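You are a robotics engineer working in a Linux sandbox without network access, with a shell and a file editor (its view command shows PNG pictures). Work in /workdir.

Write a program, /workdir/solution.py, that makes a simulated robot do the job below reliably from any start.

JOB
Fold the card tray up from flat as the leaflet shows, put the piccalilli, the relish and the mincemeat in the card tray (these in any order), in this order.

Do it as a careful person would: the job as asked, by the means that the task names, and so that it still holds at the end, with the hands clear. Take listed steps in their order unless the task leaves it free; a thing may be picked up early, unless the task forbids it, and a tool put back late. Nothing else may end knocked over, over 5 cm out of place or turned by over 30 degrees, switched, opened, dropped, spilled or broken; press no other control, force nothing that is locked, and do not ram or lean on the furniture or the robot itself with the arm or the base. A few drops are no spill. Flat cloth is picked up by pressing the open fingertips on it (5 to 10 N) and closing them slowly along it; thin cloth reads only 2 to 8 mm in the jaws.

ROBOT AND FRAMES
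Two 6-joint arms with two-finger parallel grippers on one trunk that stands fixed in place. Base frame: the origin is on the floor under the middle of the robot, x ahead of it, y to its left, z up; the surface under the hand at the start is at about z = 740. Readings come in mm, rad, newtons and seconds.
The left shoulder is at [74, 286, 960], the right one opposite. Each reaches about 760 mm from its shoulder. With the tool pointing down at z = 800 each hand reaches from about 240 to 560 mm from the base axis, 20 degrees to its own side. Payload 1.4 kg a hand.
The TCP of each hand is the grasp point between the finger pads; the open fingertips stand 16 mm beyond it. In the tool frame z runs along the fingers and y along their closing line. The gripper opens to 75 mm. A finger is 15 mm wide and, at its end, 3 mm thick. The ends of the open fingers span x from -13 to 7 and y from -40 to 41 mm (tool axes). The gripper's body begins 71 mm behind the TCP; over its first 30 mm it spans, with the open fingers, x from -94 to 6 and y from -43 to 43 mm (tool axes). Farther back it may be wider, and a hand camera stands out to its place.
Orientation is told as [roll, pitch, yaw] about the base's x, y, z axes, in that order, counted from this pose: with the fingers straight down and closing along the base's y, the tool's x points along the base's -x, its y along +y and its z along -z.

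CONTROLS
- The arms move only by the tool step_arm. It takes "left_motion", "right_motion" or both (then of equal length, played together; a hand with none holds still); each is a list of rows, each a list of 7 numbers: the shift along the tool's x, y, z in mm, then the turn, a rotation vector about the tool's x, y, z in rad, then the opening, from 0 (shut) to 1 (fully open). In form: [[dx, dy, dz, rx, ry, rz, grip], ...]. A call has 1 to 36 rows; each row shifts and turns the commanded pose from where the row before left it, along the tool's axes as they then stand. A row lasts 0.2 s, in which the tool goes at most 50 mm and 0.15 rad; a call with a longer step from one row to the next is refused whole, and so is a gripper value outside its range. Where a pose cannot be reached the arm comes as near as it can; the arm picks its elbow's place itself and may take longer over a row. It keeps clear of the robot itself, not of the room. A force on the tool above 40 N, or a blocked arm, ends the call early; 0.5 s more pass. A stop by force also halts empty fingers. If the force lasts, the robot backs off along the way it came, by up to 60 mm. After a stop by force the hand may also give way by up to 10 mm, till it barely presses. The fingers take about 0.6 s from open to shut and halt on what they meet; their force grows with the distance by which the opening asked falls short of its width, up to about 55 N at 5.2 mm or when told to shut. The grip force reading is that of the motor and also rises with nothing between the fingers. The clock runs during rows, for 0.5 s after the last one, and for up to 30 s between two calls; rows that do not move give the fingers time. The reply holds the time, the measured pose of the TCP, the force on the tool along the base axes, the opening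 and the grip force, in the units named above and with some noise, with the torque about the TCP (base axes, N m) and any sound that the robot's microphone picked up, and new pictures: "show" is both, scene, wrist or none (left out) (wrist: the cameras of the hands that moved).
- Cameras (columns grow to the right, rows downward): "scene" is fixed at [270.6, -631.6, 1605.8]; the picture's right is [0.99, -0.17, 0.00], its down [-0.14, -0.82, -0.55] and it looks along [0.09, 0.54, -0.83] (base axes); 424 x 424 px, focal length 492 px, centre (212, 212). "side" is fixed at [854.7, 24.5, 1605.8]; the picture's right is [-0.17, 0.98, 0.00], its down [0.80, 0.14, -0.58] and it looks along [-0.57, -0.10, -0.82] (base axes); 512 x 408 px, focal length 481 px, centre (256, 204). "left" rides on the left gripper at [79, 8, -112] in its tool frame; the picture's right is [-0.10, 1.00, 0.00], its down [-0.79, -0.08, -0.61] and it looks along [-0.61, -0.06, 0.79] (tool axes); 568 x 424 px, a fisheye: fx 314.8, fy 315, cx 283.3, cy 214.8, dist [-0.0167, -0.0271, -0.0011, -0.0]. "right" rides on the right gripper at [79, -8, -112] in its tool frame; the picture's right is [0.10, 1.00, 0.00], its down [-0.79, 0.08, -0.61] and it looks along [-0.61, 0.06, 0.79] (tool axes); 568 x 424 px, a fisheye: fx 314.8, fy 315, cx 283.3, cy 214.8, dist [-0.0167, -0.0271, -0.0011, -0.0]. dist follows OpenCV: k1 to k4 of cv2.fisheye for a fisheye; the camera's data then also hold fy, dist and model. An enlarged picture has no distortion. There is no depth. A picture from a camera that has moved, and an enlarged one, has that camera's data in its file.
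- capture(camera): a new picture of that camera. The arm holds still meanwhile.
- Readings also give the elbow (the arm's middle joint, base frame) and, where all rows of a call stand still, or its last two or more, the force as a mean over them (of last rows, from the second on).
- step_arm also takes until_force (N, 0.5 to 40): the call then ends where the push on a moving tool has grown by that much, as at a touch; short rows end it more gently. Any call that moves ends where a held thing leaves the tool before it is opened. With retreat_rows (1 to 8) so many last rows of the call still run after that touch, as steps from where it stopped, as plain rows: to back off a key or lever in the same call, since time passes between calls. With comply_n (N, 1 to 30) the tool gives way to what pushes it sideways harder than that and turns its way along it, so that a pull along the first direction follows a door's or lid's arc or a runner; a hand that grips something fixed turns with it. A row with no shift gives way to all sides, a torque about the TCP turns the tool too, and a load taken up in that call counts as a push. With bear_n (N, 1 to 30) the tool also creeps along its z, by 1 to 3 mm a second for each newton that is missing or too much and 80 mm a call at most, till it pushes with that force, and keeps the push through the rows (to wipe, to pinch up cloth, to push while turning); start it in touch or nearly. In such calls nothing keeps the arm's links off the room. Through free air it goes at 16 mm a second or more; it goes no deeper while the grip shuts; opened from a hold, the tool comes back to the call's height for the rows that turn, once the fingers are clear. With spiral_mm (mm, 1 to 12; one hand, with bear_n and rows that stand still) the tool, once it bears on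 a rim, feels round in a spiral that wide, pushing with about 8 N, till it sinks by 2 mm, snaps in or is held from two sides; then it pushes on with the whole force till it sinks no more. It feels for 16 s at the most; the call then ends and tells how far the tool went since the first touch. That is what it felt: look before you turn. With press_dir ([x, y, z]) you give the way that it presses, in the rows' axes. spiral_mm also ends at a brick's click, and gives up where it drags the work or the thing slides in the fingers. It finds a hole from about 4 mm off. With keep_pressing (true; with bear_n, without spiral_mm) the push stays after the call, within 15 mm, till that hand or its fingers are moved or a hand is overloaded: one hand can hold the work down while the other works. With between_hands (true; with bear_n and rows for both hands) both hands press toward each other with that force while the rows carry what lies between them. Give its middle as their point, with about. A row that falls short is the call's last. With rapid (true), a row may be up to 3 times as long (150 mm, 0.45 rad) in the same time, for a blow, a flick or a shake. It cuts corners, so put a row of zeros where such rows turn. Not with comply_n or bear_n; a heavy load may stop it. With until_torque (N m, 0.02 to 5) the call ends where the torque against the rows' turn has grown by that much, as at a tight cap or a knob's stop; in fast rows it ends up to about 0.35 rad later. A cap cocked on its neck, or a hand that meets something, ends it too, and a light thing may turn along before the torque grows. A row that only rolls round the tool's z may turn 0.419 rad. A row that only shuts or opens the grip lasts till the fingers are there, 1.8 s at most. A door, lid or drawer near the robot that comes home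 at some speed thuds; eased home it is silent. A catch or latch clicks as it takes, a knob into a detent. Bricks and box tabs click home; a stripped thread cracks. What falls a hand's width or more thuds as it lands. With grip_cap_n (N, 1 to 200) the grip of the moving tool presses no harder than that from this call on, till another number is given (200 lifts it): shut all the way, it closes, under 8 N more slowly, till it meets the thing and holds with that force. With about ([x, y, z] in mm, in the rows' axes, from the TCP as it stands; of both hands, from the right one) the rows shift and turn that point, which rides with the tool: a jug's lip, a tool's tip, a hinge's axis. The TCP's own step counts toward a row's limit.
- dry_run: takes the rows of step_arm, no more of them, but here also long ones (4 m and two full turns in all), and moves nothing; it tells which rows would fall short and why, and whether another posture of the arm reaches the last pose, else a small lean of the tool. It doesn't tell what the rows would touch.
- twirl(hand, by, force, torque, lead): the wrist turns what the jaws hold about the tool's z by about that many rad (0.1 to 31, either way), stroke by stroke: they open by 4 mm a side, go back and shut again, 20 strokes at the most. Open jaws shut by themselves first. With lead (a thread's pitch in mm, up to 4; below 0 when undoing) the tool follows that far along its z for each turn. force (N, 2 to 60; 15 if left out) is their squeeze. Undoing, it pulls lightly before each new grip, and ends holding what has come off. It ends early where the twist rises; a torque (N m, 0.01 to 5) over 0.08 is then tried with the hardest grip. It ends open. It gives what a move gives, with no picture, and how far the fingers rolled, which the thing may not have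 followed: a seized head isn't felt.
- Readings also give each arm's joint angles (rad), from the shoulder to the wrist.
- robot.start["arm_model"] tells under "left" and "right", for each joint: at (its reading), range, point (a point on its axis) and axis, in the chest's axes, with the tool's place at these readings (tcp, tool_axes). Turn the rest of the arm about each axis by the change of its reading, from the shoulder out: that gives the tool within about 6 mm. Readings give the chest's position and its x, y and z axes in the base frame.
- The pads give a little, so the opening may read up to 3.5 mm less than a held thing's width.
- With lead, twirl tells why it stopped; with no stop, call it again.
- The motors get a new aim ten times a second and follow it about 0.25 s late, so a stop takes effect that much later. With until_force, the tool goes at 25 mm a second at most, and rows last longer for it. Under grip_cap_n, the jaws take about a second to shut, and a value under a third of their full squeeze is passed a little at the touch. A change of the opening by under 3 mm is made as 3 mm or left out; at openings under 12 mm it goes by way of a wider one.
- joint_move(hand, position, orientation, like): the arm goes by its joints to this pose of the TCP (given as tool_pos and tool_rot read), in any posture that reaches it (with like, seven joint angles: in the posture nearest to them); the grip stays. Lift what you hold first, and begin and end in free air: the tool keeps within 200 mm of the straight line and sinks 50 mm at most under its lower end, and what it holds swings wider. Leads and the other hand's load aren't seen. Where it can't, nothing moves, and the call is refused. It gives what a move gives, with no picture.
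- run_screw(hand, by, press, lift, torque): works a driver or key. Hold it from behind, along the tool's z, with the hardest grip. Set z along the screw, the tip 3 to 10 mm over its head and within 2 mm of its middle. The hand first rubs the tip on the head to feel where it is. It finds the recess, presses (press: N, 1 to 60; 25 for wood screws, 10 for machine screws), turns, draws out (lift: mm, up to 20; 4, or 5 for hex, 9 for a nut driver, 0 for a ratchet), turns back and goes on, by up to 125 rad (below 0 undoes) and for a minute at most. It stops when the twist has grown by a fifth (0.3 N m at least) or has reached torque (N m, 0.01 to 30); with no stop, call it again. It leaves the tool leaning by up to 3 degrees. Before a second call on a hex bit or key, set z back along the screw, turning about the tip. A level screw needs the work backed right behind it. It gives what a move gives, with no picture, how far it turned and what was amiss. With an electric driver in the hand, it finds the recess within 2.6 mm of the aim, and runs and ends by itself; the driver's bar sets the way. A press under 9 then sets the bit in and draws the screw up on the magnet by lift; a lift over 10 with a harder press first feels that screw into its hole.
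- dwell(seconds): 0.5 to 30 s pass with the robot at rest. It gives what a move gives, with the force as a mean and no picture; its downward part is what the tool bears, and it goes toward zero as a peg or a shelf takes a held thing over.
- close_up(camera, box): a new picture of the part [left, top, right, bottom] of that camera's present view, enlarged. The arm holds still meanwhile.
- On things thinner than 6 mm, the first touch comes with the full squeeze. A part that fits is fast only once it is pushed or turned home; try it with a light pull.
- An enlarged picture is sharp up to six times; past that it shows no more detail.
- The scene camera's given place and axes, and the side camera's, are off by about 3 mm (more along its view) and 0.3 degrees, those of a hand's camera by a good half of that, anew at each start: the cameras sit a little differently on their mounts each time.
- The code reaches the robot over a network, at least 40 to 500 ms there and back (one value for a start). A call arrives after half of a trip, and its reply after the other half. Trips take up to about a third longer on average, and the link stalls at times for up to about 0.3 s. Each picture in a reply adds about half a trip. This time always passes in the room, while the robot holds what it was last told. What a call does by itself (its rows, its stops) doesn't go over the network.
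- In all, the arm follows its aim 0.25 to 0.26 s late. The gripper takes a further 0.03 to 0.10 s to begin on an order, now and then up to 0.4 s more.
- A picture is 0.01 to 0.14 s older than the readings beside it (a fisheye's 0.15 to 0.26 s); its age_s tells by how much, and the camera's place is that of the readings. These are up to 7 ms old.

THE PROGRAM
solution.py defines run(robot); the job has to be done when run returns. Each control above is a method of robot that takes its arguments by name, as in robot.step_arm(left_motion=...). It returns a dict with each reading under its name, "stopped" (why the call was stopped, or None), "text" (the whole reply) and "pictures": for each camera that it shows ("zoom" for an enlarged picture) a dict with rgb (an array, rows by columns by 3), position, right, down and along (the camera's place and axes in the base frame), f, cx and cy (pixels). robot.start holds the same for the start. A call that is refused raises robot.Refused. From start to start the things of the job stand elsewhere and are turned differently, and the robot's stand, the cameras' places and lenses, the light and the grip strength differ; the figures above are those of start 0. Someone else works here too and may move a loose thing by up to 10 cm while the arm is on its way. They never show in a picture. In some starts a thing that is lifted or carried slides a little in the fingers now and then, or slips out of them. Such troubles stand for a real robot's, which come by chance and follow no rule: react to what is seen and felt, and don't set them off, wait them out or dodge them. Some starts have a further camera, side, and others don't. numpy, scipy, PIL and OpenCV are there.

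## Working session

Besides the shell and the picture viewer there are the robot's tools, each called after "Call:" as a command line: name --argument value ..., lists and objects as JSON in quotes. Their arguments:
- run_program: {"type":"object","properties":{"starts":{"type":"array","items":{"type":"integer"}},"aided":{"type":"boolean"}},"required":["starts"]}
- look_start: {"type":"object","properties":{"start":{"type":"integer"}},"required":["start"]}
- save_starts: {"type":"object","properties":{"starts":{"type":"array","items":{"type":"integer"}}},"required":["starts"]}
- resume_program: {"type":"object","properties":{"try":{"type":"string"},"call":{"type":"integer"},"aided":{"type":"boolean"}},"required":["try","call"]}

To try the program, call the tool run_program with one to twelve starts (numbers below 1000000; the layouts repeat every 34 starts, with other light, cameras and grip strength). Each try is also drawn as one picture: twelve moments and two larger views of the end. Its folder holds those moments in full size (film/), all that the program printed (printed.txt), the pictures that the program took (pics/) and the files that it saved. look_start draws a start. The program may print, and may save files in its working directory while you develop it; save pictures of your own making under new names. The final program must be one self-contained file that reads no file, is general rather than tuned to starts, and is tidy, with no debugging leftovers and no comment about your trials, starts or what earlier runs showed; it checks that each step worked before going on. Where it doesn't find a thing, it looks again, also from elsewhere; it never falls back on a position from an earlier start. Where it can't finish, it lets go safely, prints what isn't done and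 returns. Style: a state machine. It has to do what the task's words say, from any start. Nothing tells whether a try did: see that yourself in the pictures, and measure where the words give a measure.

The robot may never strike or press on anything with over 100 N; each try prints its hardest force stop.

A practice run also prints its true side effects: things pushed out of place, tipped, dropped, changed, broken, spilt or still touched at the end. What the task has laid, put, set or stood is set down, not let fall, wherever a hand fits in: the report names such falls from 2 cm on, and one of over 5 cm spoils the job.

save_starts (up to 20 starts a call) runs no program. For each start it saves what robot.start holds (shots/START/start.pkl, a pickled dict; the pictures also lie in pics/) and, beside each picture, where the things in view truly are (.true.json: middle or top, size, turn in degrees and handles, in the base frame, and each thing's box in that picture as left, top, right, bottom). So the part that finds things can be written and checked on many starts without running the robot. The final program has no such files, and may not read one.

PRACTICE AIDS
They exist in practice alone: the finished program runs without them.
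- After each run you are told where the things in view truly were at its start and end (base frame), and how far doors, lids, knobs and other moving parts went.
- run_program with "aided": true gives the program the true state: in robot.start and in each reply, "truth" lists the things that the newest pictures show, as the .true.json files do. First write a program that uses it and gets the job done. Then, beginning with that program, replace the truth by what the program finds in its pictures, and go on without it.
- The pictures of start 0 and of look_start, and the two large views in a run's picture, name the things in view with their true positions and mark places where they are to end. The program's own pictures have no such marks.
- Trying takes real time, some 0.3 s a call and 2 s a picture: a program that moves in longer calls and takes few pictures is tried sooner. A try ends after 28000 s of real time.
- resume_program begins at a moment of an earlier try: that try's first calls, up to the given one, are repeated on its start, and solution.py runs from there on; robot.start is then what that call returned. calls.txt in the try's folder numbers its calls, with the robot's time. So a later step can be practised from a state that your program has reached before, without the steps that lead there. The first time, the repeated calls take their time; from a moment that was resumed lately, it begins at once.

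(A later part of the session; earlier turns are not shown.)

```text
truly, at the end (base frame, mm): card tray middle [399.0, -13.0, 741.0], turned 77.0 degrees; piccalilli middle [415.0, 47.0, 778.0], turned -173.0 degrees; card tray inside top [395.0, -12.0, 743.0], turned 77.0 degrees; relish middle [386.0, -73.0, 778.0], turned -66.0 degrees; mincemeat middle [400.0, -16.0, 778.0], turned -24.0 degrees; card tray left wall top middle [374.0, -121.0, 790.0], turned to 87.1 degrees (shut 90.0, open 0.0); card tray right wall top middle [424.0, 94.0, 790.0], turned to 88.2 degrees (shut 90.0, open 0.0); card tray right outer wall middle [425.0, 97.0, 766.0], turned to 89.4 degrees (shut 90.0, open 0.0); card tray left outer wall middle [374.0, -124.0, 766.0], turned to 89.4 degrees (shut 90.0, open 0.0); card tray right back ear middle [393.0, 101.0, 764.0], turned to 89.5 degrees (shut 90.0, open 0.0); card tray left inner wall middle [375.0, -117.0, 766.0], turned to 92.0 degrees (shut 90.0, open 0.0); card tray right inner wall middle [423.0, 90.0, 766.0], turned to 91.0 degrees (shut 90.0, open 0.0); card tray left front ear middle [406.0, -128.0, 764.0], turned to 89.5 degrees (shut 90.0, open 0.0); card tray left back ear middle [343.0, -113.0, 764.0], turned to 89.5 degrees (shut 90.0, open 0.0); card tray right front ear middle [456.0, 87.0, 764.0], turned to 89.5 degrees (shut 90.0, open 0.0); card tray back wall middle [344.0, 0.0, 766.0], turned to 89.4 degrees (shut 90.0, open 0.0)
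truly, parts that move: card tray right back ear turns from 90 (shut) to 0 (open) degrees: -0 at the start, -14.2 to 162.8 on the way, 89.5 at the end; card tray left back ear turns from 90 (shut) to 0 (open) degrees: 0 at the start, -14.2 to 164.7 on the way, 89.5 at the end; card tray right outer wall turns from 90 (shut) to 0 (open) degrees: 0 at the start, -1.7 to 90.6 on the way, 89.4 at the end; card tray right wall top turns from 90 (shut) to 0 (open) degrees: -0 at the start, -0.7 to 89.8 on the way, 88.2 at the end; card tray right inner wall turns from 90 (shut) to 0 (open) degrees: -0 at the start, -0 to 123.6 on the way, 91 at the end; card tray back wall turns from 90 (shut) to 0 (open) degrees: -0 at the start, -0 to 141.3 on the way, 89.4 at the end; card tray left wall top turns from 90 (shut) to 0 (open) degrees: -0 at the start, -0 to 88.7 on the way, 87.1 at the end; card tray left inner wall turns from 90 (shut) to 0 (open) degrees: -0 at the start, -0 to 131.9 on the way, 92 at the end
Done: the tray is folded and holds the three jars.

start 105: the program ran to its end; ended at 945 s after 433 calls; force stops 0; side effects: none; picture: runs/106_start105/film.png
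truly, at the start (base frame, mm): card tray middle [407.0, -47.0, 741.0], turned -117.0 degrees; piccalilli middle [292.0, 281.0, 775.0], turned -128.0 degrees; card tray inside top [411.0, -49.0, 743.0], turned -117.0 degrees; relish middle [509.0, -283.0, 775.0], turned 179.0 degrees; mincemeat middle [345.0, -414.0, 775.0], turned 45.0 degrees; card tray front wall middle [335.0, -10.0, 741.0], turned to -0.0 degrees (shut 90.0, open 0.0); card tray right front ear middle [275.0, -130.0, 741.0], turned to 0.0 degrees (shut 90.0, open 0.0); card tray right wall top middle [332.0, -193.0, 741.0], turned to -0.0 degrees (shut 90.0, open 0.0); card tray right inner wall middle [320.0, -217.0, 741.0], turned to -0.0 degrees (shut 90.0, open 0.0); card tray right outer wall middle [344.0, -169.0, 741.0], turned to 0.0 degrees (shut 90.0, open 0.0); card tray left front ear middle [398.0, 109.0, 741.0], turned to -0.0 degrees (shut 90.0, open 0.0); card tray right back ear middle [416.0, -202.0, 741.0], turned to -0.0 degrees (shut 90.0, open 0.0); card tray left outer wall middle [470.0, 76.0, 741.0], turned to 0.0 degrees (shut 90.0, open 0.0); card tray left wall top middle [482.0, 100.0, 741.0], turned to -0.0 degrees (shut 90.0, open 0.0); card tray left inner wall middle [494.0, 124.0, 741.0], turned to -0.0 degrees (shut 90.0, open 0.0); card tray back wall middle [479.0, -83.0, 741.0], turned to -0.0 degrees (shut 90.0, open 0.0)
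truly, at the end (base frame, mm): card tray middle [384.0, 18.0, 741.0], turned -101.0 degrees; piccalilli middle [396.0, 80.0, 778.0], turned 177.0 degrees; card tray inside top [388.0, 18.0, 743.0], turned -101.0 degrees; relish middle [373.0, -41.0, 778.0], turned -146.0 degrees; mincemeat middle [386.0, 17.0, 778.0], turned 79.0 degrees; card tray right wall top middle [363.0, -90.0, 790.0], turned to 87.1 degrees (shut 90.0, open 0.0); card tray left wall top middle [405.0, 127.0, 790.0], turned to 87.0 degrees (shut 90.0, open 0.0); card tray right outer wall middle [363.0, -93.0, 766.0], turned to 89.4 degrees (shut 90.0, open 0.0); card tray right inner wall middle [364.0, -86.0, 766.0], turned to 92.1 degrees (shut 90.0, open 0.0); card tray right back ear middle [395.0, -96.0, 764.0], turned to 89.5 degrees (shut 90.0, open 0.0); card tray right front ear middle [332.0, -84.0, 764.0], turned to 89.5 degrees (shut 90.0, open 0.0); card tray left outer wall middle [406.0, 130.0, 766.0], turned to 89.4 degrees (shut 90.0, open 0.0); card tray left inner wall middle [405.0, 123.0, 766.0], turned to 92.2 degrees (shut 90.0, open 0.0); card tray left back ear middle [437.0, 120.0, 764.0], turned to 89.5 degrees (shut 90.0, open 0.0); card tray left front ear middle [374.0, 133.0, 764.0], turned to 89.5 degrees (shut 90.0, open 0.0); card tray back wall middle [440.0, 7.0, 766.0], turned to 89.4 degrees (shut 90.0, open 0.0)
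truly, parts that move: card tray front wall turns from 90 (shut) to 0 (open) degrees: -0 at the start, -0 to 138.2 on the way, 89.4 at the end; card tray right front ear turns from 90 (shut) to 0 (open) degrees: 0 at the start, -7.6 to 164.1 on the way, 89.5 at the end; card tray right wall top turns from 90 (shut) to 0 (open) degrees: -0 at the start, -0.6 to 88.5 on the way, 87.1 at the end; card tray right inner wall turns from 90 (shut) to 0 (open) degrees: -0 at the start, -0 to 133.2 on the way, 92.1 at the end; card tray right outer wall turns from 90 (shut) to 0 (open) degrees: 0 at the start, -0.1 to 90.7 on the way, 89.4 at the end; card tray left front ear turns from 90 (shut) to 0 (open) degrees: -0 at the start, -7.6 to 163.9 on the way, 89.5 at the end; card tray right back ear turns from 90 (shut) to 0 (open) degrees: -0 at the start, -8.3 to 146.9 on the way, 89.5 at the end; card tray left outer wall turns from 90 (shut) to 0 (open) degrees: 0 at the start, -0.3 to 91.1 on the way, 89.4 at the end
Done: the tray is folded and holds the three jars.

start 106: the program ran to its end; ended at 1100 s after 439 calls; force stops 0; side effects: none; picture: runs/106_start106/film.png
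truly, at the start (base frame, mm): card tray middle [415.0, 38.0, 741.0], turned 77.0 degrees; piccalilli middle [291.0, 277.0, 775.0], turned 21.0 degrees; card tray inside top [411.0, 39.0, 743.0], turned 77.0 degrees; relish middle [406.0, -294.0, 775.0], turned 178.0 degrees; mincemeat middle [557.0, -221.0, 775.0], turned -157.0 degrees; card tray right back ear middle [368.0, 187.0, 741.0], turned to -0.0 degrees (shut 90.0, open 0.0); card tray back wall middle [336.0, 56.0, 741.0], turned to -0.0 degrees (shut 90.0, open 0.0); card tray right outer wall middle [445.0, 172.0, 741.0], turned to 0.0 degrees (shut 90.0, open 0.0); card tray right wall top middle [452.0, 199.0, 741.0], turned to -0.0 degrees (shut 90.0, open 0.0); card tray right inner wall middle [458.0, 225.0, 741.0], turned to -0.0 degrees (shut 90.0, open 0.0); card tray left back ear middle [307.0, -75.0, 741.0], turned to 0.0 degrees (shut 90.0, open 0.0); card tray right front ear middle [522.0, 151.0, 741.0], turned to 0.0 degrees (shut 90.0, open 0.0); card tray front wall middle [493.0, 20.0, 741.0], turned to -0.0 degrees (shut 90.0, open 0.0); card tray left outer wall middle [384.0, -96.0, 741.0], turned to 0.0 degrees (shut 90.0, open 0.0); card tray left wall top middle [378.0, -122.0, 741.0], turned to -0.0 degrees (shut 90.0, open 0.0); card tray left front ear middle [462.0, -110.0, 741.0], turned to -0.0 degrees (shut 90.0, open 0.0)
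truly, at the end (base frame, mm): card tray middle [387.0, -12.0, 741.0], turned 80.0 degrees; piccalilli middle [398.0, 50.0, 778.0], turned -35.0 degrees; card tray inside top [383.0, -12.0, 743.0], turned 80.0 degrees; relish middle [387.0, -12.0, 778.0], turned -146.0 degrees; mincemeat middle [374.0, -76.0, 778.0], turned -123.0 degrees; card tray left wall top middle [367.0, -121.0, 790.0], turned to 86.7 degrees (shut 90.0, open 0.0); card tray right wall top middle [406.0, 96.0, 790.0], turned to 87.4 degrees (shut 90.0, open 0.0); card tray left outer wall middle [367.0, -124.0, 766.0], turned to 89.4 degrees (shut 90.0, open 0.0); card tray left inner wall middle [368.0, -117.0, 766.0], turned to 92.4 degrees (shut 90.0, open 0.0); card tray left front ear middle [399.0, -127.0, 764.0], turned to 89.5 degrees (shut 90.0, open 0.0); card tray left back ear middle [336.0, -115.0, 764.0], turned to 89.5 degrees (shut 90.0, open 0.0); card tray right outer wall middle [407.0, 99.0, 766.0], turned to 89.4 degrees (shut 90.0, open 0.0); card tray right front ear middle [438.0, 90.0, 764.0], turned to 89.5 degrees (shut 90.0, open 0.0); card tray right inner wall middle [406.0, 92.0, 766.0], turned to 91.7 degrees (shut 90.0, open 0.0); card tray right back ear middle [375.0, 102.0, 764.0], turned to 89.5 degrees (shut 90.0, open 0.0); card tray front wall middle [443.0, -23.0, 766.0], turned to 89.4 degrees (shut 90.0, open 0.0)
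truly, parts that move: card tray right back ear turns from 90 (shut) to 0 (open) degrees: -0 at the start, -10.1 to 163.4 on the way, 89.5 at the end; card tray back wall turns from 90 (shut) to 0 (open) degrees: -0 at the start, -0 to 139.4 on the way, 89.4 at the end; card tray right outer wall turns from 90 (shut) to 0 (open) degrees: 0 at the start, -0.2 to 90.9 on the way, 89.4 at the end; card tray right wall top turns from 90 (shut) to 0 (open) degrees: -0 at the start, -0.7 to 89 on the way, 87.4 at the end; card tray right inner wall turns from 90 (shut) to 0 (open) degrees: -0 at the start, -0 to 124.2 on the way, 91.7 at the end; card tray left back ear turns from 90 (shut) to 0 (open) degrees: 0 at the start, -10.1 to 163.5 on the way, 89.5 at the end; card tray right front ear turns from 90 (shut) to 0 (open) degrees: 0 at the start, -13.9 to 139.4 on the way, 89.5 at the end; card tray front wall turns from 90 (shut) to 0 (open) degrees: -0 at the start, -0 to 141.2 on the way, 89.4 at the end
Done: the tray is folded and holds the three jars.

start 107: the program ran to its end; ended at 1127 s after 472 calls; force stops 0; side effects: none; picture: runs/106_start107/film.png
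truly, at the start (base frame, mm): card tray middle [495.0, 38.0, 741.0], turned 105.0 degrees; piccalilli middle [405.0, 299.0, 775.0], turned 145.0 degrees; card tray inside top [491.0, 37.0, 743.0], turned 105.0 degrees; relish middle [681.0, -352.0, 775.0], turned 19.0 degrees; mincemeat middle [564.0, -259.0, 775.0], turned 144.0 degrees; card tray right back ear middle [384.0, 147.0, 741.0], turned to -0.0 degrees (shut 90.0, open 0.0); card tray back wall middle [417.0, 17.0, 741.0], turned to -0.0 degrees (shut 90.0, open 0.0); card tray right outer wall middle [459.0, 171.0, 741.0], turned to 0.0 degrees (shut 90.0, open 0.0); card tray right wall top middle [452.0, 197.0, 741.0], turned to -0.0 degrees (shut 90.0, open 0.0); card tray right inner wall middle [446.0, 223.0, 741.0], turned to -0.0 degrees (shut 90.0, open 0.0); card tray left back ear middle [452.0, -113.0, 741.0], turned to 0.0 degrees (shut 90.0, open 0.0); card tray right front ear middle [537.0, 188.0, 741.0], turned to 0.0 degrees (shut 90.0, open 0.0); card tray front wall middle [573.0, 58.0, 741.0], turned to -0.0 degrees (shut 90.0, open 0.0); card tray left outer wall middle [530.0, -95.0, 741.0], turned to 0.0 degrees (shut 90.0, open 0.0); card tray left wall top middle [537.0, -122.0, 741.0], turned to -0.0 degrees (shut 90.0, open 0.0); card tray left inner wall middle [544.0, -148.0, 741.0], turned to -0.0 degrees (shut 90.0, open 0.0)
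truly, at the end (base frame, mm): card tray middle [388.0, -7.0, 741.0], turned 79.0 degrees; piccalilli middle [400.0, 53.0, 778.0], turned 89.0 degrees; card tray inside top [384.0, -6.0, 743.0], turned 79.0 degrees; relish middle [388.0, -9.0, 778.0], turned 37.0 degrees; mincemeat middle [377.0, -70.0, 778.0], turned 133.0 degrees; card tray right wall top middle [409.0, 101.0, 790.0], turned to 87.1 degrees (shut 90.0, open 0.0); card tray left wall top middle [367.0, -115.0, 790.0], turned to 87.0 degrees (shut 90.0, open 0.0); card tray right outer wall middle [409.0, 105.0, 766.0], turned to 89.4 degrees (shut 90.0, open 0.0); card tray left outer wall middle [367.0, -118.0, 766.0], turned to 89.4 degrees (shut 90.0, open 0.0); card tray right inner wall middle [408.0, 98.0, 766.0], turned to 92.1 degrees (shut 90.0, open 0.0); card tray right back ear middle [377.0, 107.0, 764.0], turned to 89.5 degrees (shut 90.0, open 0.0); card tray right front ear middle [440.0, 95.0, 764.0], turned to 89.5 degrees (shut 90.0, open 0.0); card tray left inner wall middle [368.0, -111.0, 766.0], turned to 92.1 degrees (shut 90.0, open 0.0); card tray left back ear middle [336.0, -109.0, 764.0], turned to 89.5 degrees (shut 90.0, open 0.0); card tray left front ear middle [399.0, -121.0, 764.0], turned to 89.5 degrees (shut 90.0, open 0.0); card tray back wall middle [332.0, 4.0, 766.0], turned to 89.4 degrees (shut 90.0, open 0.0)
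truly, parts that move: card tray right back ear turns from 90 (shut) to 0 (open) degrees: -0 at the start, -18.9 to 163.6 on the way, 89.5 at the end; card tray back wall turns from 90 (shut) to 0 (open) degrees: -0 at the start, -0 to 142.8 on the way, 89.4 at the end; card tray right outer wall turns from 90 (shut) to 0 (open) degrees: 0 at the start, -0.9 to 90.6 on the way, 89.4 at the end; card tray right wall top turns from 90 (shut) to 0 (open) degrees: -0 at the start, -0.7 to 88.6 on the way, 87.1 at the end; card tray right inner wall turns from 90 (shut) to 0 (open) degrees: -0 at the start, -0 to 123.5 on the way, 92.1 at the end; card tray left back ear turns from 90 (shut) to 0 (open) degrees: 0 at the start, -18.9 to 163.3 on the way, 89.5 at the end; card tray right front ear turns from 90 (shut) to 0 (open) degrees: 0 at the start, -9.4 to 145.1 on the way, 89.5 at the end; card tray front wall turns from 90 (shut) to 0 (open) degrees: -0 at the start, -0 to 139.1 on the way, 89.4 at the end
Done: the tray is folded and holds the three jars.

start 108: the program ran to its end; ended at 1068 s after 446 calls; force stops 0; side effects: none; picture: runs/106_start108/film.png
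truly, at the start (base frame, mm): card tray middle [386.0, 81.0, 741.0], turned -90.0 degrees; piccalilli middle [496.0, 335.0, 775.0], turned -9.0 degrees; card tray inside top [390.0, 81.0, 743.0], turned -90.0 degrees; relish middle [310.0, -312.0, 775.0], turned 79.0 degrees; mincemeat middle [446.0, -203.0, 775.0], turned 120.0 degrees; card tray left outer wall middle [385.0, 218.0, 741.0], turned to 0.0 degrees (shut 90.0, open 0.0); card tray left front ear middle [306.0, 215.0, 741.0], turned to -0.0 degrees (shut 90.0, open 0.0); card tray left wall top middle [385.0, 246.0, 741.0], turned to -0.0 degrees (shut 90.0, open 0.0); card tray front wall middle [305.0, 81.0, 741.0], turned to -0.0 degrees (shut 90.0, open 0.0); card tray left inner wall middle [385.0, 273.0, 741.0], turned to -0.0 degrees (shut 90.0, open 0.0); card tray left back ear middle [465.0, 215.0, 741.0], turned to 0.0 degrees (shut 90.0, open 0.0); card tray back wall middle [467.0, 81.0, 741.0], turned to -0.0 degrees (shut 90.0, open 0.0); card tray right front ear middle [307.0, -54.0, 741.0], turned to 0.0 degrees (shut 90.0, open 0.0); card tray right wall top middle [386.0, -84.0, 741.0], turned to -0.0 degrees (shut 90.0, open 0.0); card tray right inner wall middle [386.0, -111.0, 741.0], turned to -0.0 degrees (shut 90.0, open 0.0); card tray right outer wall middle [386.0, -57.0, 741.0], turned to 0.0 degrees (shut 90.0, open 0.0)
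truly, at the end (base frame, mm): card tray middle [387.0, -12.0, 741.0], turned -100.0 degrees; piccalilli middle [399.0, 49.0, 778.0], turned -64.0 degrees; card tray inside top [391.0, -13.0, 743.0], turned -100.0 degrees; relish middle [388.0, -14.0, 778.0], turned 114.0 degrees; mincemeat middle [377.0, -72.0, 778.0], turned 156.0 degrees; card tray right wall top middle [368.0, -121.0, 790.0], turned to 86.9 degrees (shut 90.0, open 0.0); card tray left wall top middle [406.0, 96.0, 790.0], turned to 87.6 degrees (shut 90.0, open 0.0); card tray right outer wall middle [368.0, -124.0, 766.0], turned to 89.4 degrees (shut 90.0, open 0.0); card tray left outer wall middle [406.0, 99.0, 766.0], turned to 89.4 degrees (shut 90.0, open 0.0); card tray right inner wall middle [369.0, -117.0, 766.0], turned to 92.2 degrees (shut 90.0, open 0.0); card tray right front ear middle [337.0, -115.0, 764.0], turned to 89.5 degrees (shut 90.0, open 0.0); card tray right back ear middle [400.0, -126.0, 764.0], turned to 89.5 degrees (shut 90.0, open 0.0); card tray left inner wall middle [405.0, 92.0, 766.0], turned to 91.6 degrees (shut 90.0, open 0.0); card tray left back ear middle [437.0, 91.0, 764.0], turned to 89.5 degrees (shut 90.0, open 0.0); card tray left front ear middle [374.0, 102.0, 764.0], turned to 89.5 degrees (shut 90.0, open 0.0); card tray front wall middle [331.0, -3.0, 766.0], turned to 89.4 degrees (shut 90.0, open 0.0)
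truly, parts that move: card tray left outer wall turns from 90 (shut) to 0 (open) degrees: 0 at the start, -0.4 to 90.6 on the way, 89.4 at the end; card tray left front ear turns from 90 (shut) to 0 (open) degrees: -0 at the start, -18.6 to 162.9 on the way, 89.5 at the end; card tray left wall top turns from 90 (shut) to 0 (open) degrees: -0 at the start, -0.2 to 89.2 on the way, 87.6 at the end; card tray front wall turns from 90 (shut) to 0 (open) degrees: -0 at the start, -0 to 142.7 on the way, 89.4 at the end; card tray left inner wall turns from 90 (shut) to 0 (open) degrees: -0 at the start, -0 to 126 on the way, 91.6 at the end; card tray left back ear turns from 90 (shut) to 0 (open) degrees: 0 at the start, -12.7 to 141.4 on the way, 89.5 at the end; card tray back wall turns from 90 (shut) to 0 (open) degrees: -0 at the start, -0 to 140.6 on the way, 89.4 at the end; card tray right front ear turns from 90 (shut) to 0 (open) degrees: 0 at the start, -18.6 to 163.6 on the way, 89.5 at the end
Done: the tray is folded and holds the three jars.

start 109: the program ran to its end; ended at 1113 s after 499 calls; force stops 0; side effects: none; picture: runs/106_start109/film.png
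truly, at the start (base frame, mm): card tray middle [489.0, 8.0, 741.0], turned -70.0 degrees; piccalilli middle [404.0, 315.0, 775.0], turned -156.0 degrees; card tray inside top [493.0, 10.0, 743.0], turned -70.0 degrees; relish middle [466.0, -335.0, 775.0], turned 153.0 degrees; mincemeat middle [591.0, -222.0, 775.0], turned 137.0 degrees; card tray left front ear middle [370.0, 109.0, 741.0], turned to -0.0 degrees (shut 90.0, open 0.0); card tray right front ear middle [460.0, -145.0, 741.0], turned to 0.0 degrees (shut 90.0, open 0.0); card tray front wall middle [413.0, -19.0, 741.0], turned to -0.0 degrees (shut 90.0, open 0.0); card tray left wall top middle [434.0, 164.0, 741.0], turned to -0.0 degrees (shut 90.0, open 0.0); card tray left outer wall middle [444.0, 138.0, 741.0], turned to 0.0 degrees (shut 90.0, open 0.0); card tray left inner wall middle [425.0, 189.0, 741.0], turned to -0.0 degrees (shut 90.0, open 0.0); card tray right outer wall middle [535.0, -121.0, 741.0], turned to 0.0 degrees (shut 90.0, open 0.0); card tray right wall top middle [545.0, -147.0, 741.0], turned to -0.0 degrees (shut 90.0, open 0.0); card tray right inner wall middle [554.0, -172.0, 741.0], turned to -0.0 degrees (shut 90.0, open 0.0); card tray left back ear middle [519.0, 161.0, 741.0], turned to 0.0 degrees (shut 90.0, open 0.0); card tray back wall middle [566.0, 35.0, 741.0], turned to -0.0 degrees (shut 90.0, open 0.0)
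truly, at the end (base frame, mm): card tray middle [375.0, -9.0, 741.0], turned -99.0 degrees; piccalilli middle [384.0, 54.0, 778.0], turned 149.0 degrees; card tray inside top [379.0, -9.0, 743.0], turned -99.0 degrees; relish middle [364.0, -68.0, 778.0], turned 159.0 degrees; mincemeat middle [375.0, -7.0, 778.0], turned 132.0 degrees; card tray right wall top middle [357.0, -117.0, 790.0], turned to 87.0 degrees (shut 90.0, open 0.0); card tray left wall top middle [392.0, 100.0, 790.0], turned to 87.2 degrees (shut 90.0, open 0.0); card tray right outer wall middle [356.0, -121.0, 766.0], turned to 89.4 degrees (shut 90.0, open 0.0); card tray right inner wall middle [357.0, -114.0, 766.0], turned to 92.1 degrees (shut 90.0, open 0.0); card tray right back ear middle [389.0, -122.0, 764.0], turned to 89.5 degrees (shut 90.0, open 0.0); card tray left outer wall middle [393.0, 103.0, 766.0], turned to 89.4 degrees (shut 90.0, open 0.0); card tray right front ear middle [325.0, -112.0, 764.0], turned to 89.5 degrees (shut 90.0, open 0.0); card tray left back ear middle [424.0, 95.0, 764.0], turned to 89.5 degrees (shut 90.0, open 0.0); card tray left inner wall middle [392.0, 96.0, 766.0], turned to 91.9 degrees (shut 90.0, open 0.0); card tray left front ear middle [361.0, 105.0, 764.0], turned to 89.5 degrees (shut 90.0, open 0.0); card tray back wall middle [431.0, -18.0, 766.0], turned to 89.4 degrees (shut 90.0, open 0.0)
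truly, parts that move: card tray left front ear turns from 90 (shut) to 0 (open) degrees: -0 at the start, -9.3 to 164.1 on the way, 89.5 at the end; card tray right front ear turns from 90 (shut) to 0 (open) degrees: 0 at the start, -9.3 to 163.3 on the way, 89.5 at the end; card tray front wall turns from 90 (shut) to 0 (open) degrees: -0 at the start, -0 to 139 on the way, 89.4 at the end; card tray left wall top turns from 90 (shut) to 0 (open) degrees: -0 at the start, -1.7 to 88.7 on the way, 87.2 at the end; card tray left outer wall turns from 90 (shut) to 0 (open) degrees: 0 at the start, -0.1 to 90.8 on the way, 89.4 at the end; card tray left inner wall turns from 90 (shut) to 0 (open) degrees: -0 at the start, -0 to 122.7 on the way, 91.9 at the end; card tray right outer wall turns from 90 (shut) to 0 (open) degrees: 0 at the start, -0.4 to 90.7 on the way, 89.4 at the end; card tray right wall top turns from 90 (shut) to 0 (open) degrees: -0 at the start, -0.7 to 88.6 on the way, 87 at the end
Done: the tray is folded and holds the three jars.

start 110: the program ran to its end; ended at 1157 s after 463 calls; force stops 0; side effects: none; picture: runs/106_start110/film.png
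truly, at the start (base frame, mm): card tray middle [430.0, -57.0, 741.0], turned 73.0 degrees; piccalilli middle [395.0, 297.0, 775.0], turned -58.0 degrees; card tray inside top [426.0, -56.0, 743.0], turned 73.0 degrees; relish middle [466.0, -304.0, 775.0], turned -100.0 degrees; mincemeat middle [604.0, -58.0, 775.0], turned -163.0 degrees; card tray left outer wall middle [390.0, -188.0, 741.0], turned to 0.0 degrees (shut 90.0, open 0.0); card tray left wall top middle [382.0, -215.0, 741.0], turned to -0.0 degrees (shut 90.0, open 0.0); card tray left back ear middle [315.0, -162.0, 741.0], turned to 0.0 degrees (shut 90.0, open 0.0); card tray left inner wall middle [374.0, -240.0, 741.0], turned to -0.0 degrees (shut 90.0, open 0.0); card tray right back ear middle [393.0, 95.0, 741.0], turned to -0.0 degrees (shut 90.0, open 0.0); card tray left front ear middle [467.0, -208.0, 741.0], turned to -0.0 degrees (shut 90.0, open 0.0); card tray back wall middle [353.0, -33.0, 741.0], turned to -0.0 degrees (shut 90.0, open 0.0); card tray right outer wall middle [470.0, 75.0, 741.0], turned to 0.0 degrees (shut 90.0, open 0.0); card tray right wall top middle [478.0, 101.0, 741.0], turned to -0.0 degrees (shut 90.0, open 0.0); card tray right inner wall middle [485.0, 127.0, 741.0], turned to -0.0 degrees (shut 90.0, open 0.0); card tray front wall middle [507.0, -80.0, 741.0], turned to -0.0 degrees (shut 90.0, open 0.0)
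truly, at the end (base frame, mm): card tray middle [398.0, -15.0, 741.0], turned 79.0 degrees; piccalilli middle [412.0, 45.0, 778.0], turned -113.0 degrees; card tray inside top [394.0, -15.0, 743.0], turned 79.0 degrees; relish middle [386.0, -76.0, 778.0], turned -67.0 degrees; mincemeat middle [398.0, -16.0, 778.0], turned -159.0 degrees; card tray left wall top middle [376.0, -123.0, 790.0], turned to 86.9 degrees (shut 90.0, open 0.0); card tray right wall top middle [420.0, 93.0, 790.0], turned to 86.9 degrees (shut 90.0, open 0.0); card tray left outer wall middle [375.0, -127.0, 766.0], turned to 89.4 degrees (shut 90.0, open 0.0); card tray left inner wall middle [377.0, -120.0, 766.0], turned to 92.2 degrees (shut 90.0, open 0.0); card tray left front ear middle [408.0, -130.0, 764.0], turned to 89.5 degrees (shut 90.0, open 0.0); card tray right outer wall middle [420.0, 96.0, 766.0], turned to 89.4 degrees (shut 90.0, open 0.0); card tray left back ear middle [345.0, -117.0, 764.0], turned to 89.5 degrees (shut 90.0, open 0.0); card tray right inner wall middle [419.0, 89.0, 766.0], turned to 92.3 degrees (shut 90.0, open 0.0); card tray right back ear middle [388.0, 99.0, 764.0], turned to 89.5 degrees (shut 90.0, open 0.0); card tray right front ear middle [451.0, 86.0, 764.0], turned to 89.5 degrees (shut 90.0, open 0.0); card tray front wall middle [454.0, -27.0, 766.0], turned to 89.4 degrees (shut 90.0, open 0.0)
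truly, parts that move: card tray left outer wall turns from 90 (shut) to 0 (open) degrees: 0 at the start, -0.2 to 90.7 on the way, 89.4 at the end; card tray left wall top turns from 90 (shut) to 0 (open) degrees: -0 at the start, -1.2 to 88.5 on the way, 86.9 at the end; card tray left back ear turns from 90 (shut) to 0 (open) degrees: 0 at the start, -13.4 to 164.2 on the way, 89.5 at the end; card tray left inner wall turns from 90 (shut) to 0 (open) degrees: -0 at the start, -0 to 133.4 on the way, 92.2 at the end; card tray right back ear turns from 90 (shut) to 0 (open) degrees: -0 at the start, -13.4 to 164.4 on the way, 89.5 at the end; card tray left front ear turns from 90 (shut) to 0 (open) degrees: -0 at the start, -11.6 to 146.2 on the way, 89.5 at the end; card tray back wall turns from 90 (shut) to 0 (open) degrees: -0 at the start, -0 to 140.9 on the way, 89.4 at the end; card tray right outer wall turns from 90 (shut) to 0 (open) degrees: 0 at the start, -0.7 to 90.6 on the way, 89.4 at the end
Done: the tray is folded and holds the three jars.
```

```bash
cd /workdir; cp solution.py tmp/solution_run106.py; cp -r src tmp/src_run106; for d in runs/106_*; do echo $d $(cat $d/printed.txt | head -5); done; ls runs/106_start100
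```

```text
runs/106_start100 Done: the tray is folded and holds the three jars.
runs/106_start101 Done: the tray is folded and holds the three jars.
runs/106_start102 Done: the tray is folded and holds the three jars.
runs/106_start103 Done: the tray is folded and holds the three jars.
runs/106_start104 Done: the tray is folded and holds the three jars.
runs/106_start105 Done: the tray is folded and holds the three jars.
runs/106_start106 Done: the tray is folded and holds the three jars.
runs/106_start107 Done: the tray is folded and holds the three jars.
runs/106_start108 Done: the tray is folded and holds the three jars.
runs/106_start109 Done: the tray is folded and holds the three jars.
runs/106_start110 Done: the tray is folded and holds the three jars.
runs/106_start50 Done: the tray is folded and holds the three jars.
calls.txt
film
film.png
pics
printed.txt
solution.py
```

View /workdir/runs/106_start100/film.png

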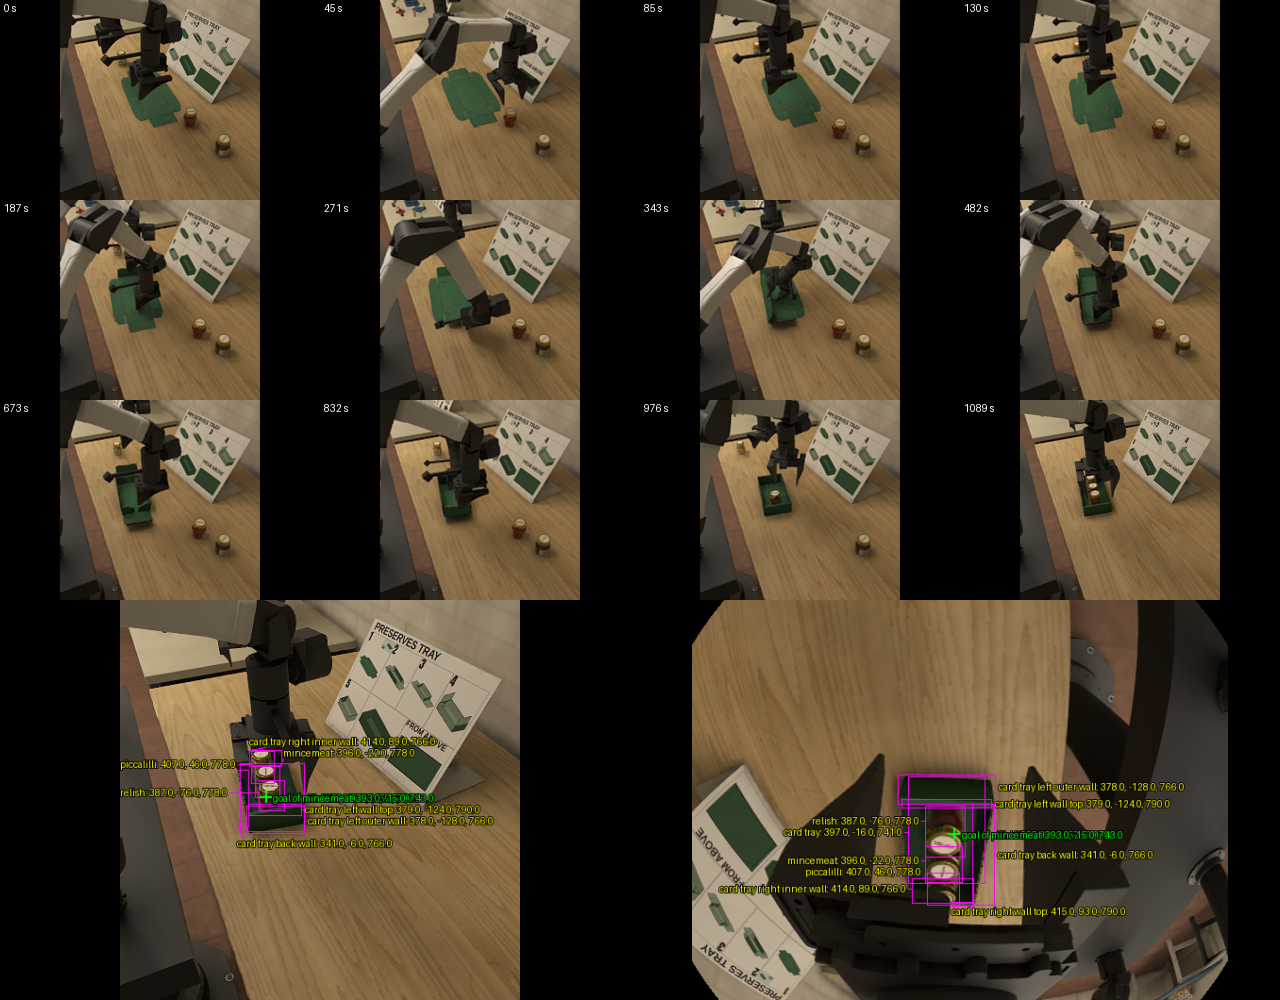

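```bash
cd /workdir; cat src/60_folding.py
```

```text
# ----------------------------------------------------------------------- folding
#
# Each step begins and ends with both hands above the tray, and `arms.frame` is the
# tray's frame.  The hand on an end's side works on that end while the other holds
# the tray down.  Card springs back, so every crease is bent well beyond its place.
# A step returns the tray as it should then be.

CARRIER, PINCHER = 1, -1        # one hand tips the blank up by a flap, the other takes a long wall
ASIDE = Way((0, CARRIER * 260, 170), DOWN)
ENOUGH_ROOM = 6.0


def above(sign, axes=DOWN, opening=None):
    return Way((0, sign * 220, 140), axes, opening)


def along_flap(end, angle, twist=0):
    """Tool axes with the fingers in the plane of a panel that rises outward at `angle`."""
    return rot_x(end * (angle - 90)) @ rot_y(twist) @ DOWN


def pad(side, opening, x=0):
    """The tool point at the end of one finger."""
    return vec(x, side * opening / 2, 16)


def at_end(end, y, z, axes, opening, rows=3, tip=None, push=None):
    """A waypoint on the tray's middle line; `y` and the first part of `push` count outward."""
    return Way((0, end * y, z), axes, opening, rows, tip, push and (0, end * push[0], push[1]))


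def on_flap(end, angle, opening=0, rows=3, depth=28, outer=0, push=None):
    """The fingertips `depth` down the flap, which stands at `angle` on an outer wall at `outer`."""
    y, z = (vec(HALF_LENGTH, CARD / 2) + (OUTER + TOP / 2) * cos_sin(outer)
            + (INNER + TOP / 2 - depth) * cos_sin(angle))
    return at_end(end, y, z, along_flap(end, angle), opening, rows, push=push)


def check_pinch(arms, sign, what):
    if not 0.8 < arms.width(sign) < 8:
        raise Trouble(f"the pinch missed the {what}")


class Hold:
    """Shut fingertips that press on the card and keep the tray in place."""

    def __init__(self, arms, sign, at, axes, force):
        self.sign, self.force = sign, force
        arms.move({sign: [Way((*at, 110), axes, 0)]})
        self.spot = arms.land({sign: Way((*at, CARD), axes, 0)})[sign]
        arms.move({sign: [self.brace(0, 2)]})

    def brace(self, push, rows=3):
        """A waypoint that also pushes toward the other hand."""
        return Way(self.spot, rows=rows, force=(0, -self.sign * push, -self.force))

    def release(self):
        return [Way(self.spot, rows=2), Way(self.spot + vec(0, 0, 110)), above(self.sign)]


def pry_flap(arms, tray, end):
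    """Lift the flap at an end off the table, by the friction of a pad that pushes on its edge."""
    opening, push = 42, 12

    def work(y, z, tilt, force=None, rows=3):
        return at_end(end, y, z, rot_x(end * tilt) @ DOWN, opening, rows, pad(end, opening, 1), force)

    def hold(outward, down, rows):
        return Way(spot, rows=rows, force=(0, end * outward, -down))

    def arc(angle, rows):
        (c, s), radius = cos_sin(angle), np.interp(angle, (15, 50), (50, 47))
        inward, upward = np.interp(angle, (25, 60), (push, 7)), np.interp(angle, (0, 15, 60), (1, 1.5, 2))
        return work(edge - radius + radius * c, table + radius * s, np.interp(angle, (0, 20, 70), (-6, 8, 0)),
                    (-inward * c - upward * s, upward * c - inward * s), rows)

    arms.move({end: [at_end(end, 200, 110, DOWN, opening)], -end: [at_end(end, -95, 110, DOWN, 0)]})
    landed = arms.land({end: work(BLANK_LENGTH + 7, 0, -6), -end: at_end(end, -95, CARD, DOWN, 0)})
    spot, (_, y, table) = landed[-end], landed[end]
    arms.move({end: [work(end * y, table, -6, (0, -6), 2), work(BLANK_LENGTH, table, -6, (-push, -6), 5), wait()],
               -end: [hold(0, 20, 2), hold(0.8 * push, 22, 5), wait()]})
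    edge = end * arms.where(end)[1]
    if edge < BLANK_LENGTH - 12:
        raise Trouble("the fingertip missed the flap's edge")
    arms.move({end: [arc(a, 3) for a in (7, 15, 25, 35, 45)] + [arc(a, 2) for a in (60, 75, 88)] + [wait()],
               -end: [wait(6), hold(5, 20, 9), hold(2, 20, 6)]})
    arms.move({end: [work(edge - 19, 42, 0), work(edge + 8, 42, 0), work(edge, 110, 0), above(end)],
               -end: [hold(0, 18, 3), wait(3), Way(spot, rows=2), Way(spot + vec(0, 0, 60)), above(-end)]})
    return tray.but(CHAIN[end], (0, 0, 34))


def crease_flap(arms, tray, end):
    """Scoop a slightly raised flap into the jaws and bend it, so that it stays up as a handle."""
    def scoop(y, z, opening):
        return at_end(end, y, z, along_flap(end, 50), opening, tip=pad(end, opening))

    arms.move({end: [scoop(235, 60, 70), scoop(232, 9, 70), scoop(196, 8, 70), scoop(192, 10, 30),
                     on_flap(end, 50), wait()], -end: [above(-end)]})
    check_pinch(arms, end, "flap")
    arms.move({end: [on_flap(end, a) for a in (70, 90, 112)] + [wait()] + [on_flap(end, a) for a in (90, 62)]
               + [on_flap(end, 62, 36), wait(1), on_flap(end, 62, 36, depth=-30), above(end)]})
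    return tray.but(CHAIN[end], (0, 0, 54))


def on_wall(side, angle, hinge=None, opening=0, rows=3, depth=26, below=0, y=-15, **push):
    """The pincher's tips `depth` down a long wall that leaves its hinge (x, z) at `angle`."""
    (x, z), (c, s), out = hinge or (side * HALF_WIDTH, CARD / 2), cos_sin(angle), WALL_HEIGHT - depth
    at = (x + side * (out * c + below * s), y + PINCHER * (out - 18.5) * tan(20), z + out * s - below * c)
    return Way(at, rot_y(side * (90 - angle)) @ rot_x(-20 * PINCHER) @ across(PINCHER), opening, rows, **push)


def raise_wall(arms, tray, side, home):
    """Tip the blank up by a flap, pinch a long wall in the air, lay the blank down at `home` and bend the wall in."""
    roll, twist, angle = (-52, 0, 78) if side > 0 else (26, -30, 48)
    pivot = vec(-side * (BLANK_WIDTH if tray.wall(-side) < 30 else HALF_WIDTH + 0.5), 0, 0)

    def rolled(point, part):
        return pivot + rot_y(roll * part) @ (point - pivot)

    def handle(depth=28, opening=0, part=0.0, rows=3):
        at = vec(*on_flap(CARRIER, 60, depth=depth).at) + vec((28 - depth) * tan(twist), 0, 0)
        return Way(rolled(at, part) + vec(0, 0, 2 * (part > 0)),
                   rot_y(roll * part) @ along_flap(CARRIER, 60, twist), opening, rows)

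    def hinge(part):
        return tuple(rolled(vec(side * HALF_WIDTH, 0, CARD / 2), part)[::2])

    def let_go_of_handle(part):
        return [handle(opening=36, part=part), wait(1), handle(-12, 36, part), ASIDE]

    arms.move({CARRIER: [handle(-30, 36), handle(0, 36), handle(28, 36), handle(rows=4), wait()],
               PINCHER: [above(PINCHER, across(PINCHER), 70)]})
    check_pinch(arms, CARRIER, "flap")
    below = 30 * cos_sin(angle - abs(roll) - tray.wall(side))[1]
    near = on_wall(side, angle, hinge(1), 70, depth=-35, below=below)
    arms.move({CARRIER: [handle(part=k / 4) for k in (1, 2, 3, 4)] + [wait(1)]})
    arms.move({PINCHER: [near, on_wall(side, angle, hinge(1), 70, below=below),
                         on_wall(side, angle, hinge(1), rows=6), wait()]})
    if not 0.8 < arms.width(PINCHER) < 8:
        arms.move({PINCHER: [wait(3, 70), near, above(PINCHER, across(PINCHER))]})
        arms.move({CARRIER: [handle(part=k / 4) for k in (3, 2, 1, 0)] + let_go_of_handle(0)})
        raise Trouble("the pinch missed the long wall")
    arms.move({CARRIER: let_go_of_handle(1)})
    arms.frame = home
    down = [on_wall(side, angle + (95 - angle) * k / 4, hinge(1 - k / 4), torque=(0, -side * 50 * k, 0))
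            for k in (1, 2, 3, 4)]
    over = [on_wall(side, a, rows=4, force=(0, 0, -4), torque=(0, -side * 220, 0)) for a in (115, 134)]
    arms.move({PINCHER: down + over + [wait(), on_wall(side, 110), on_wall(side, 80), wait(3, 30),
                                       on_wall(side, 80, opening=30, depth=-40), above(PINCHER, across(PINCHER))]})
    return tray.at(home).but(WALL[side], 66)


def press_wall(arms, tray, side):
    """With one fingertip on the tray's floor, close the other over a long wall and hold it bent in."""
    def anchored(y, slant, opening, lean, rows=3, push=None, x=0, z=0):
        axes = rot_y(-side * lean) @ rot_x(-PINCHER * slant) @ across(PINCHER)
        return Way((side * x, y, floor + 4 * cos_sin(lean)[1] + z), axes, opening, rows,
                   pad(-side * PINCHER, opening, 7), push and (-side * push[0], 0, -push[1]))

    def way(*args, **kwargs):
        return anchored(*stance, *args, **kwargs)

    floor, (c, s), (lean_c, lean_s) = CARD, cos_sin(180 - 150), cos_sin(35)
    shut = (CARD / 2 - 1.5 * CARD * c + HALF_WIDTH * s) / (lean_s * c + lean_c * s)
    stance = arms.roomiest(((-15, 10), (-15, 14), (-40, 14), (-40, 18), (-15, 18), (-15, 22), (-40, 22)),
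                           lambda option: {PINCHER: [anchored(*option, shut, 35, push=(1, 19))]})
    arms.move({CARRIER: [ASIDE],
               PINCHER: [way(FULL, 3, x=22, z=110), way(FULL, 3, x=22, z=40), way(FULL, 3, x=14, z=16),
                         way(FULL, 3, 2, z=9), way(FULL, 4, z=-9), wait(1)]})
    arms.move({PINCHER: [way(FULL, 6, 2, (0, 16)), way(71, 20, 3, (0, 17)), way(61, 30, 3, (1, 17)),
                         way(46, 35, 4, (1, 17)), wait()]})
    floor += arms.where(PINCHER)[2] - way(46, 35).at[2]
    arms.move({PINCHER: [way(shut, 35, 6, (1, 19)), wait(4)]})
    arms.dwell(12)
    arms.move({PINCHER: [way(46, 35, 3, (0, 17)), way(62, 28, 3, (0, 17)), way(FULL, 12, 3, (0, 17)),
                         way(FULL, 8, 2, z=4), way(FULL, 5, 2, x=8, z=14), way(FULL, 5, x=14, z=100),
                         above(PINCHER, across(PINCHER))]})
    return tray.but(WALL[side], 83)


def fold_ear(arms, tray, end, side):
    """Pinch an ear from above and turn it in about its hinge."""
    def axis(wall):
        return vec(side * cos_sin(wall)[0], 0, cos_sin(wall)[1])

    def ray(angle, wall):
        return vec(0, end, 0) * cos_sin(angle)[0] + axis(wall + 90) * cos_sin(angle)[1]

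    def on_ear(lean, angle, opening=0, rows=2, up=0, turn=None, push=0):
        x, z, wall = side * ray(angle if turn is None else turn, lean), -axis(lean), tray.wall(side)
        at = vec(side * HALF_WIDTH, end * WALL_END, CARD / 2) + 36 * ray(angle, wall) + 24 * axis(wall) - up * z
        return Way(at, np.c_[x, np.cross(z, x), z], opening, rows, force=tuple(push * ray(angle + 90, wall)))

    start = min(tray.ear(end, side), 70) - 3
    first, top = max(28, start), 156 if side > 0 else 168
    lean = arms.roomiest((86, 89, 92, 95, 98, 101), lambda a: {
        end: [on_ear(a, angle, up=up) for angle in (first, 85, top) for up in (0, 60)]}, enough=6)
    arms.move({end: [above(end, DOWN, 46)]})
    hold = Hold(arms, -end, (-10, -end * 143), DOWN, 14)
    arms.move({end: [on_ear(lean, start, 46, 3, 60, first), on_ear(lean, start, 46, 3, 0, first),
                     on_ear(lean, first, rows=5), wait()]})
    check_pinch(arms, end, "ear")
    arms.move({end: [on_ear(lean, a, push=1.5) for a in np.linspace(first, top, 9)[1:]] + [wait(12)]})
    arms.move({end: [on_ear(lean, a) for a in (140, 120, 100, 88)] + [wait(3, 24), wait(1), on_ear(lean, 88, 24, 3, 60)]})
    arms.move({end: [above(end)], -end: hold.release()})
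    return tray.but(EAR[end, side], 86)


def hold_floor(arms, end):
    """The hand that does not work on this end presses on the tray's floor, leaning away."""
    return Hold(arms, -end, (-10, -end * 44), rot_x(25 * end) @ DOWN, 17)


def lift_end(arms, tray, end):
    """Stand an outer end wall up by its flap; it springs about half way back."""
    def pinching(outer, angle, opening=0, rows=3, depth=30, pull=0):
        c, s = cos_sin(outer)
        return on_flap(end, angle, opening, rows, depth, outer, (-pull * s, pull * c))

    arms.move({end: [above(end, DOWN, 36)]})
    hold = hold_floor(arms, end)
    arms.move({end: [pinching(0, 60, 36, depth=-30), pinching(0, 60, 36), pinching(0, 60, rows=4), wait()]})
    check_pinch(arms, end, "flap")
    lifting = [pinching(*angles, pull=3.5) for angles in ((10, 70), (25, 85), (45, 95), (65, 100), (82, 102))]
    arms.move({end: lifting + [wait(4)], -end: [hold.brace(0, 9), hold.brace(2.5, 6)]})
    arms.move({end: [pinching(60, 100), pinching(42, 95), wait(3, 30), wait(1), pinching(42, 95, 30, depth=-25)],
               -end: [hold.brace(0)]})
    arms.move({end: [above(end)], -end: hold.release()})
    return tray.but(CHAIN[end], (38, 2, 53))


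def roll_end(arms, tray, end):
    """Roll an end's flap in over the ears and press it down till its tabs click into their slots.

    One finger pushes the flap up and over while the other backs the outer wall.  The
    first then keeps the flap against the ears, and the hand turns the second onto the top.
    """
    x, wall, wide = -20, HALF_LENGTH + 3.7, 66

    def backing(y, z, lean, opening, inward=0, down=0):
        return Way((x, end * y, z), along_flap(end, 90 - lean), opening, 3, pad(end, opening),
                   (0, -end * inward, -down))

    def hooking(yaw, rise, opening=wide, z=23, down=0, outward=5, y=105.4, rows=3):
        axes, hook = rot_z(-end * yaw) @ along_flap(end, 90 + rise), pad(-end, opening, 7)
        torque = np.cross(axes @ (pad(end, opening, 1) - hook), (0, 0, -down))
        return Way((x, end * y, z), axes, opening, rows, hook, (0, end * outward, -down), tuple(torque))

    def slowly(ways, rows=2):
        return [step for way in ways for step in (way, wait(rows))]

    arms.move({end: [above(end, DOWN, 47)]})
    hold = hold_floor(arms, end)
    arms.move({end: [backing(215, 95, 45, 47), backing(215, 34, 45, 47), backing(175, 34, 45, 47, 2),
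                     backing(142, 34, 45, 47, 3), backing(124, 34, 42, 47, 3, 1), backing(wall, 35, 35, 44, 2.5, 2),
                     wait(1), backing(wall, 36, 18, 38, 2.5, 3), backing(wall, 36, 0, 31, 2.5, 3), wait(1)],
               -end: [wait(12), hold.brace(2, 6)]})
    arms.move({end: slowly([backing(wall, z, 0, opening, 2, 6)
                            for z, opening in ((30, 25), (25, 20), (22, 15), (22, 12))], 1)})
    arms.move({end: [hooking(0, 0, 12), wait(1)], -end: [hold.brace(-4)]})
    arms.move({end: slowly([hooking(0, 2, 40, rows=4), hooking(40, 5, rows=6), hooking(55, 17), hooking(65, 28),
                            hooking(72, 33)])})
    arms.clicks = 0
    for (outward, hardest), part in itertools.product(((5, 22), (7, 24), (8, 26)), (0, 0.45, 0.72, 1)):
        eased = [] if part else [hooking(82, 33, outward=outward)]
        arms.move({end: slowly(eased + [hooking(82, 25, z=21, down=part * hardest, outward=outward)], 3)})
        if arms.clicks >= TABS:
            break
    arms.move({end: [hooking(82, 25, outward=0)] + [hooking(82, 25, z=z, outward=0, y=95, rows=2) for z in (30, 110)],
               -end: [hold.brace(0)]})
    arms.move({end: [above(end)], -end: hold.release()})
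    return tray.but(CHAIN[end], (90, 82, 97) if arms.clicks else (52, 35, 75))


def press_end(arms, tray, end):
    """Press on the middle of a rolled end's top, and harder while a tab has not clicked."""
    def on_top(z, down=0):
        return [at_end(end, HALF_LENGTH - 6, z, across(end), 0, tip=pad(1, 0, 1), push=(0, -down)), wait()]

    top = OUTER + CARD
    arms.move({end: on_top(110) + on_top(top + 7) + on_top(top - 3), -end: [above(-end)]})
    for force in (10, 17, 23, 27, 31):
        if force < 25 or arms.clicks < TABS:
            arms.move({end: on_top(top, force)})
    arms.move({end: on_top(top + 40) + [above(end)]})
    return tray.but(CHAIN[end], (90, 87, 92))


def shift_tray(arms, tray, home):
    """Slide a tray back to `home` by a long wall that stands."""
    side = max(SIGNS, key=lambda s: tray.wall(s) - 15 * s)
    angle = tray.wall(side) + 5
    arms.frame = home
    arms.move({CARRIER: [ASIDE], PINCHER: [above(PINCHER, across(PINCHER), 40)]})
    arms.frame = tray.frame
    arms.move({PINCHER: [on_wall(side, angle, opening=40, depth=-50), on_wall(side, angle, opening=40),
                         on_wall(side, angle, rows=4), wait()]})
    check_pinch(arms, PINCHER, "long wall")
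    arms.frame = home
    arms.move({PINCHER: [on_wall(side, angle, rows=10, depth=24), on_wall(side, angle), wait(3, 30),
                         on_wall(side, angle, opening=30, depth=-50), above(PINCHER, across(PINCHER))]})
    return tray.at(home)


def folds_needed(tray, home, ends=SIGNS):
    """The steps that a tray still needs, in their order, where `ends` are not yet locked."""
    for end in ends:
        if tray.outer(end) < 20 and tray.flap(end) < 15:
            yield pry_flap, end
        if tray.outer(end) < 20 and tray.flap(end) < 45:
            yield crease_flap, end
    for side in (-1, 1):
        if tray.wall(side) < 50:
            yield raise_wall, side, home
        if tray.wall(side) < 77 and all(tray.ear(end, side) < 30 for end in SIGNS):
            yield press_wall, side
    for end, side in itertools.product(ends, SIGNS):
        if tray.outer(end) < 20 and tray.ear(end, side) < 60:
            yield fold_ear, end, side
    for end in ends:
        if tray.outer(end) < 20:
            yield lift_end, end
        if tray.outer(end) < 75:
            yield roll_end, end
        yield press_end, end


def room_for(arms, tray, steps):
    """The least room in these steps: that of the arms, and that of the tray to the table's edge."""
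    rehearsal = Rehearsal(arms, tray.frame)
    pressed = [(x, end * y, 0) for x, y in ((-25, HALF_LENGTH), (0, 230)) for end in SIGNS]
    rehearsal.least = arms.surroundings.support(tray.frame.to_base(pressed)).min() - 20
    for step, *arguments in steps:
        tray = step(rehearsal, tray, *arguments)
    return rehearsal.least


def choose_home(arms):
    """Where to fold: as near the arms' best place as the table's edge and what stands behind allow."""
    def detour(frame):
        return abs(frame.x - 392) + 0.3 * abs(frame.y + 10) + 4 * abs(frame.yaw + 11)

    frames = itertools.starmap(Frame, itertools.product(range(344, 417, 12), (-80, -45, -10, 25), (-14, -11, -8)))
    best, lowest = None, np.inf
    for frame in sorted(frames, key=detour):
        if detour(frame) < lowest:
            blank = Tray.flat(frame)
            cost = detour(frame) + 5 * max(0, ENOUGH_ROOM - room_for(arms, blank, folds_needed(blank, frame)))
            if cost < lowest:
                best, lowest = frame, cost
    return best
```

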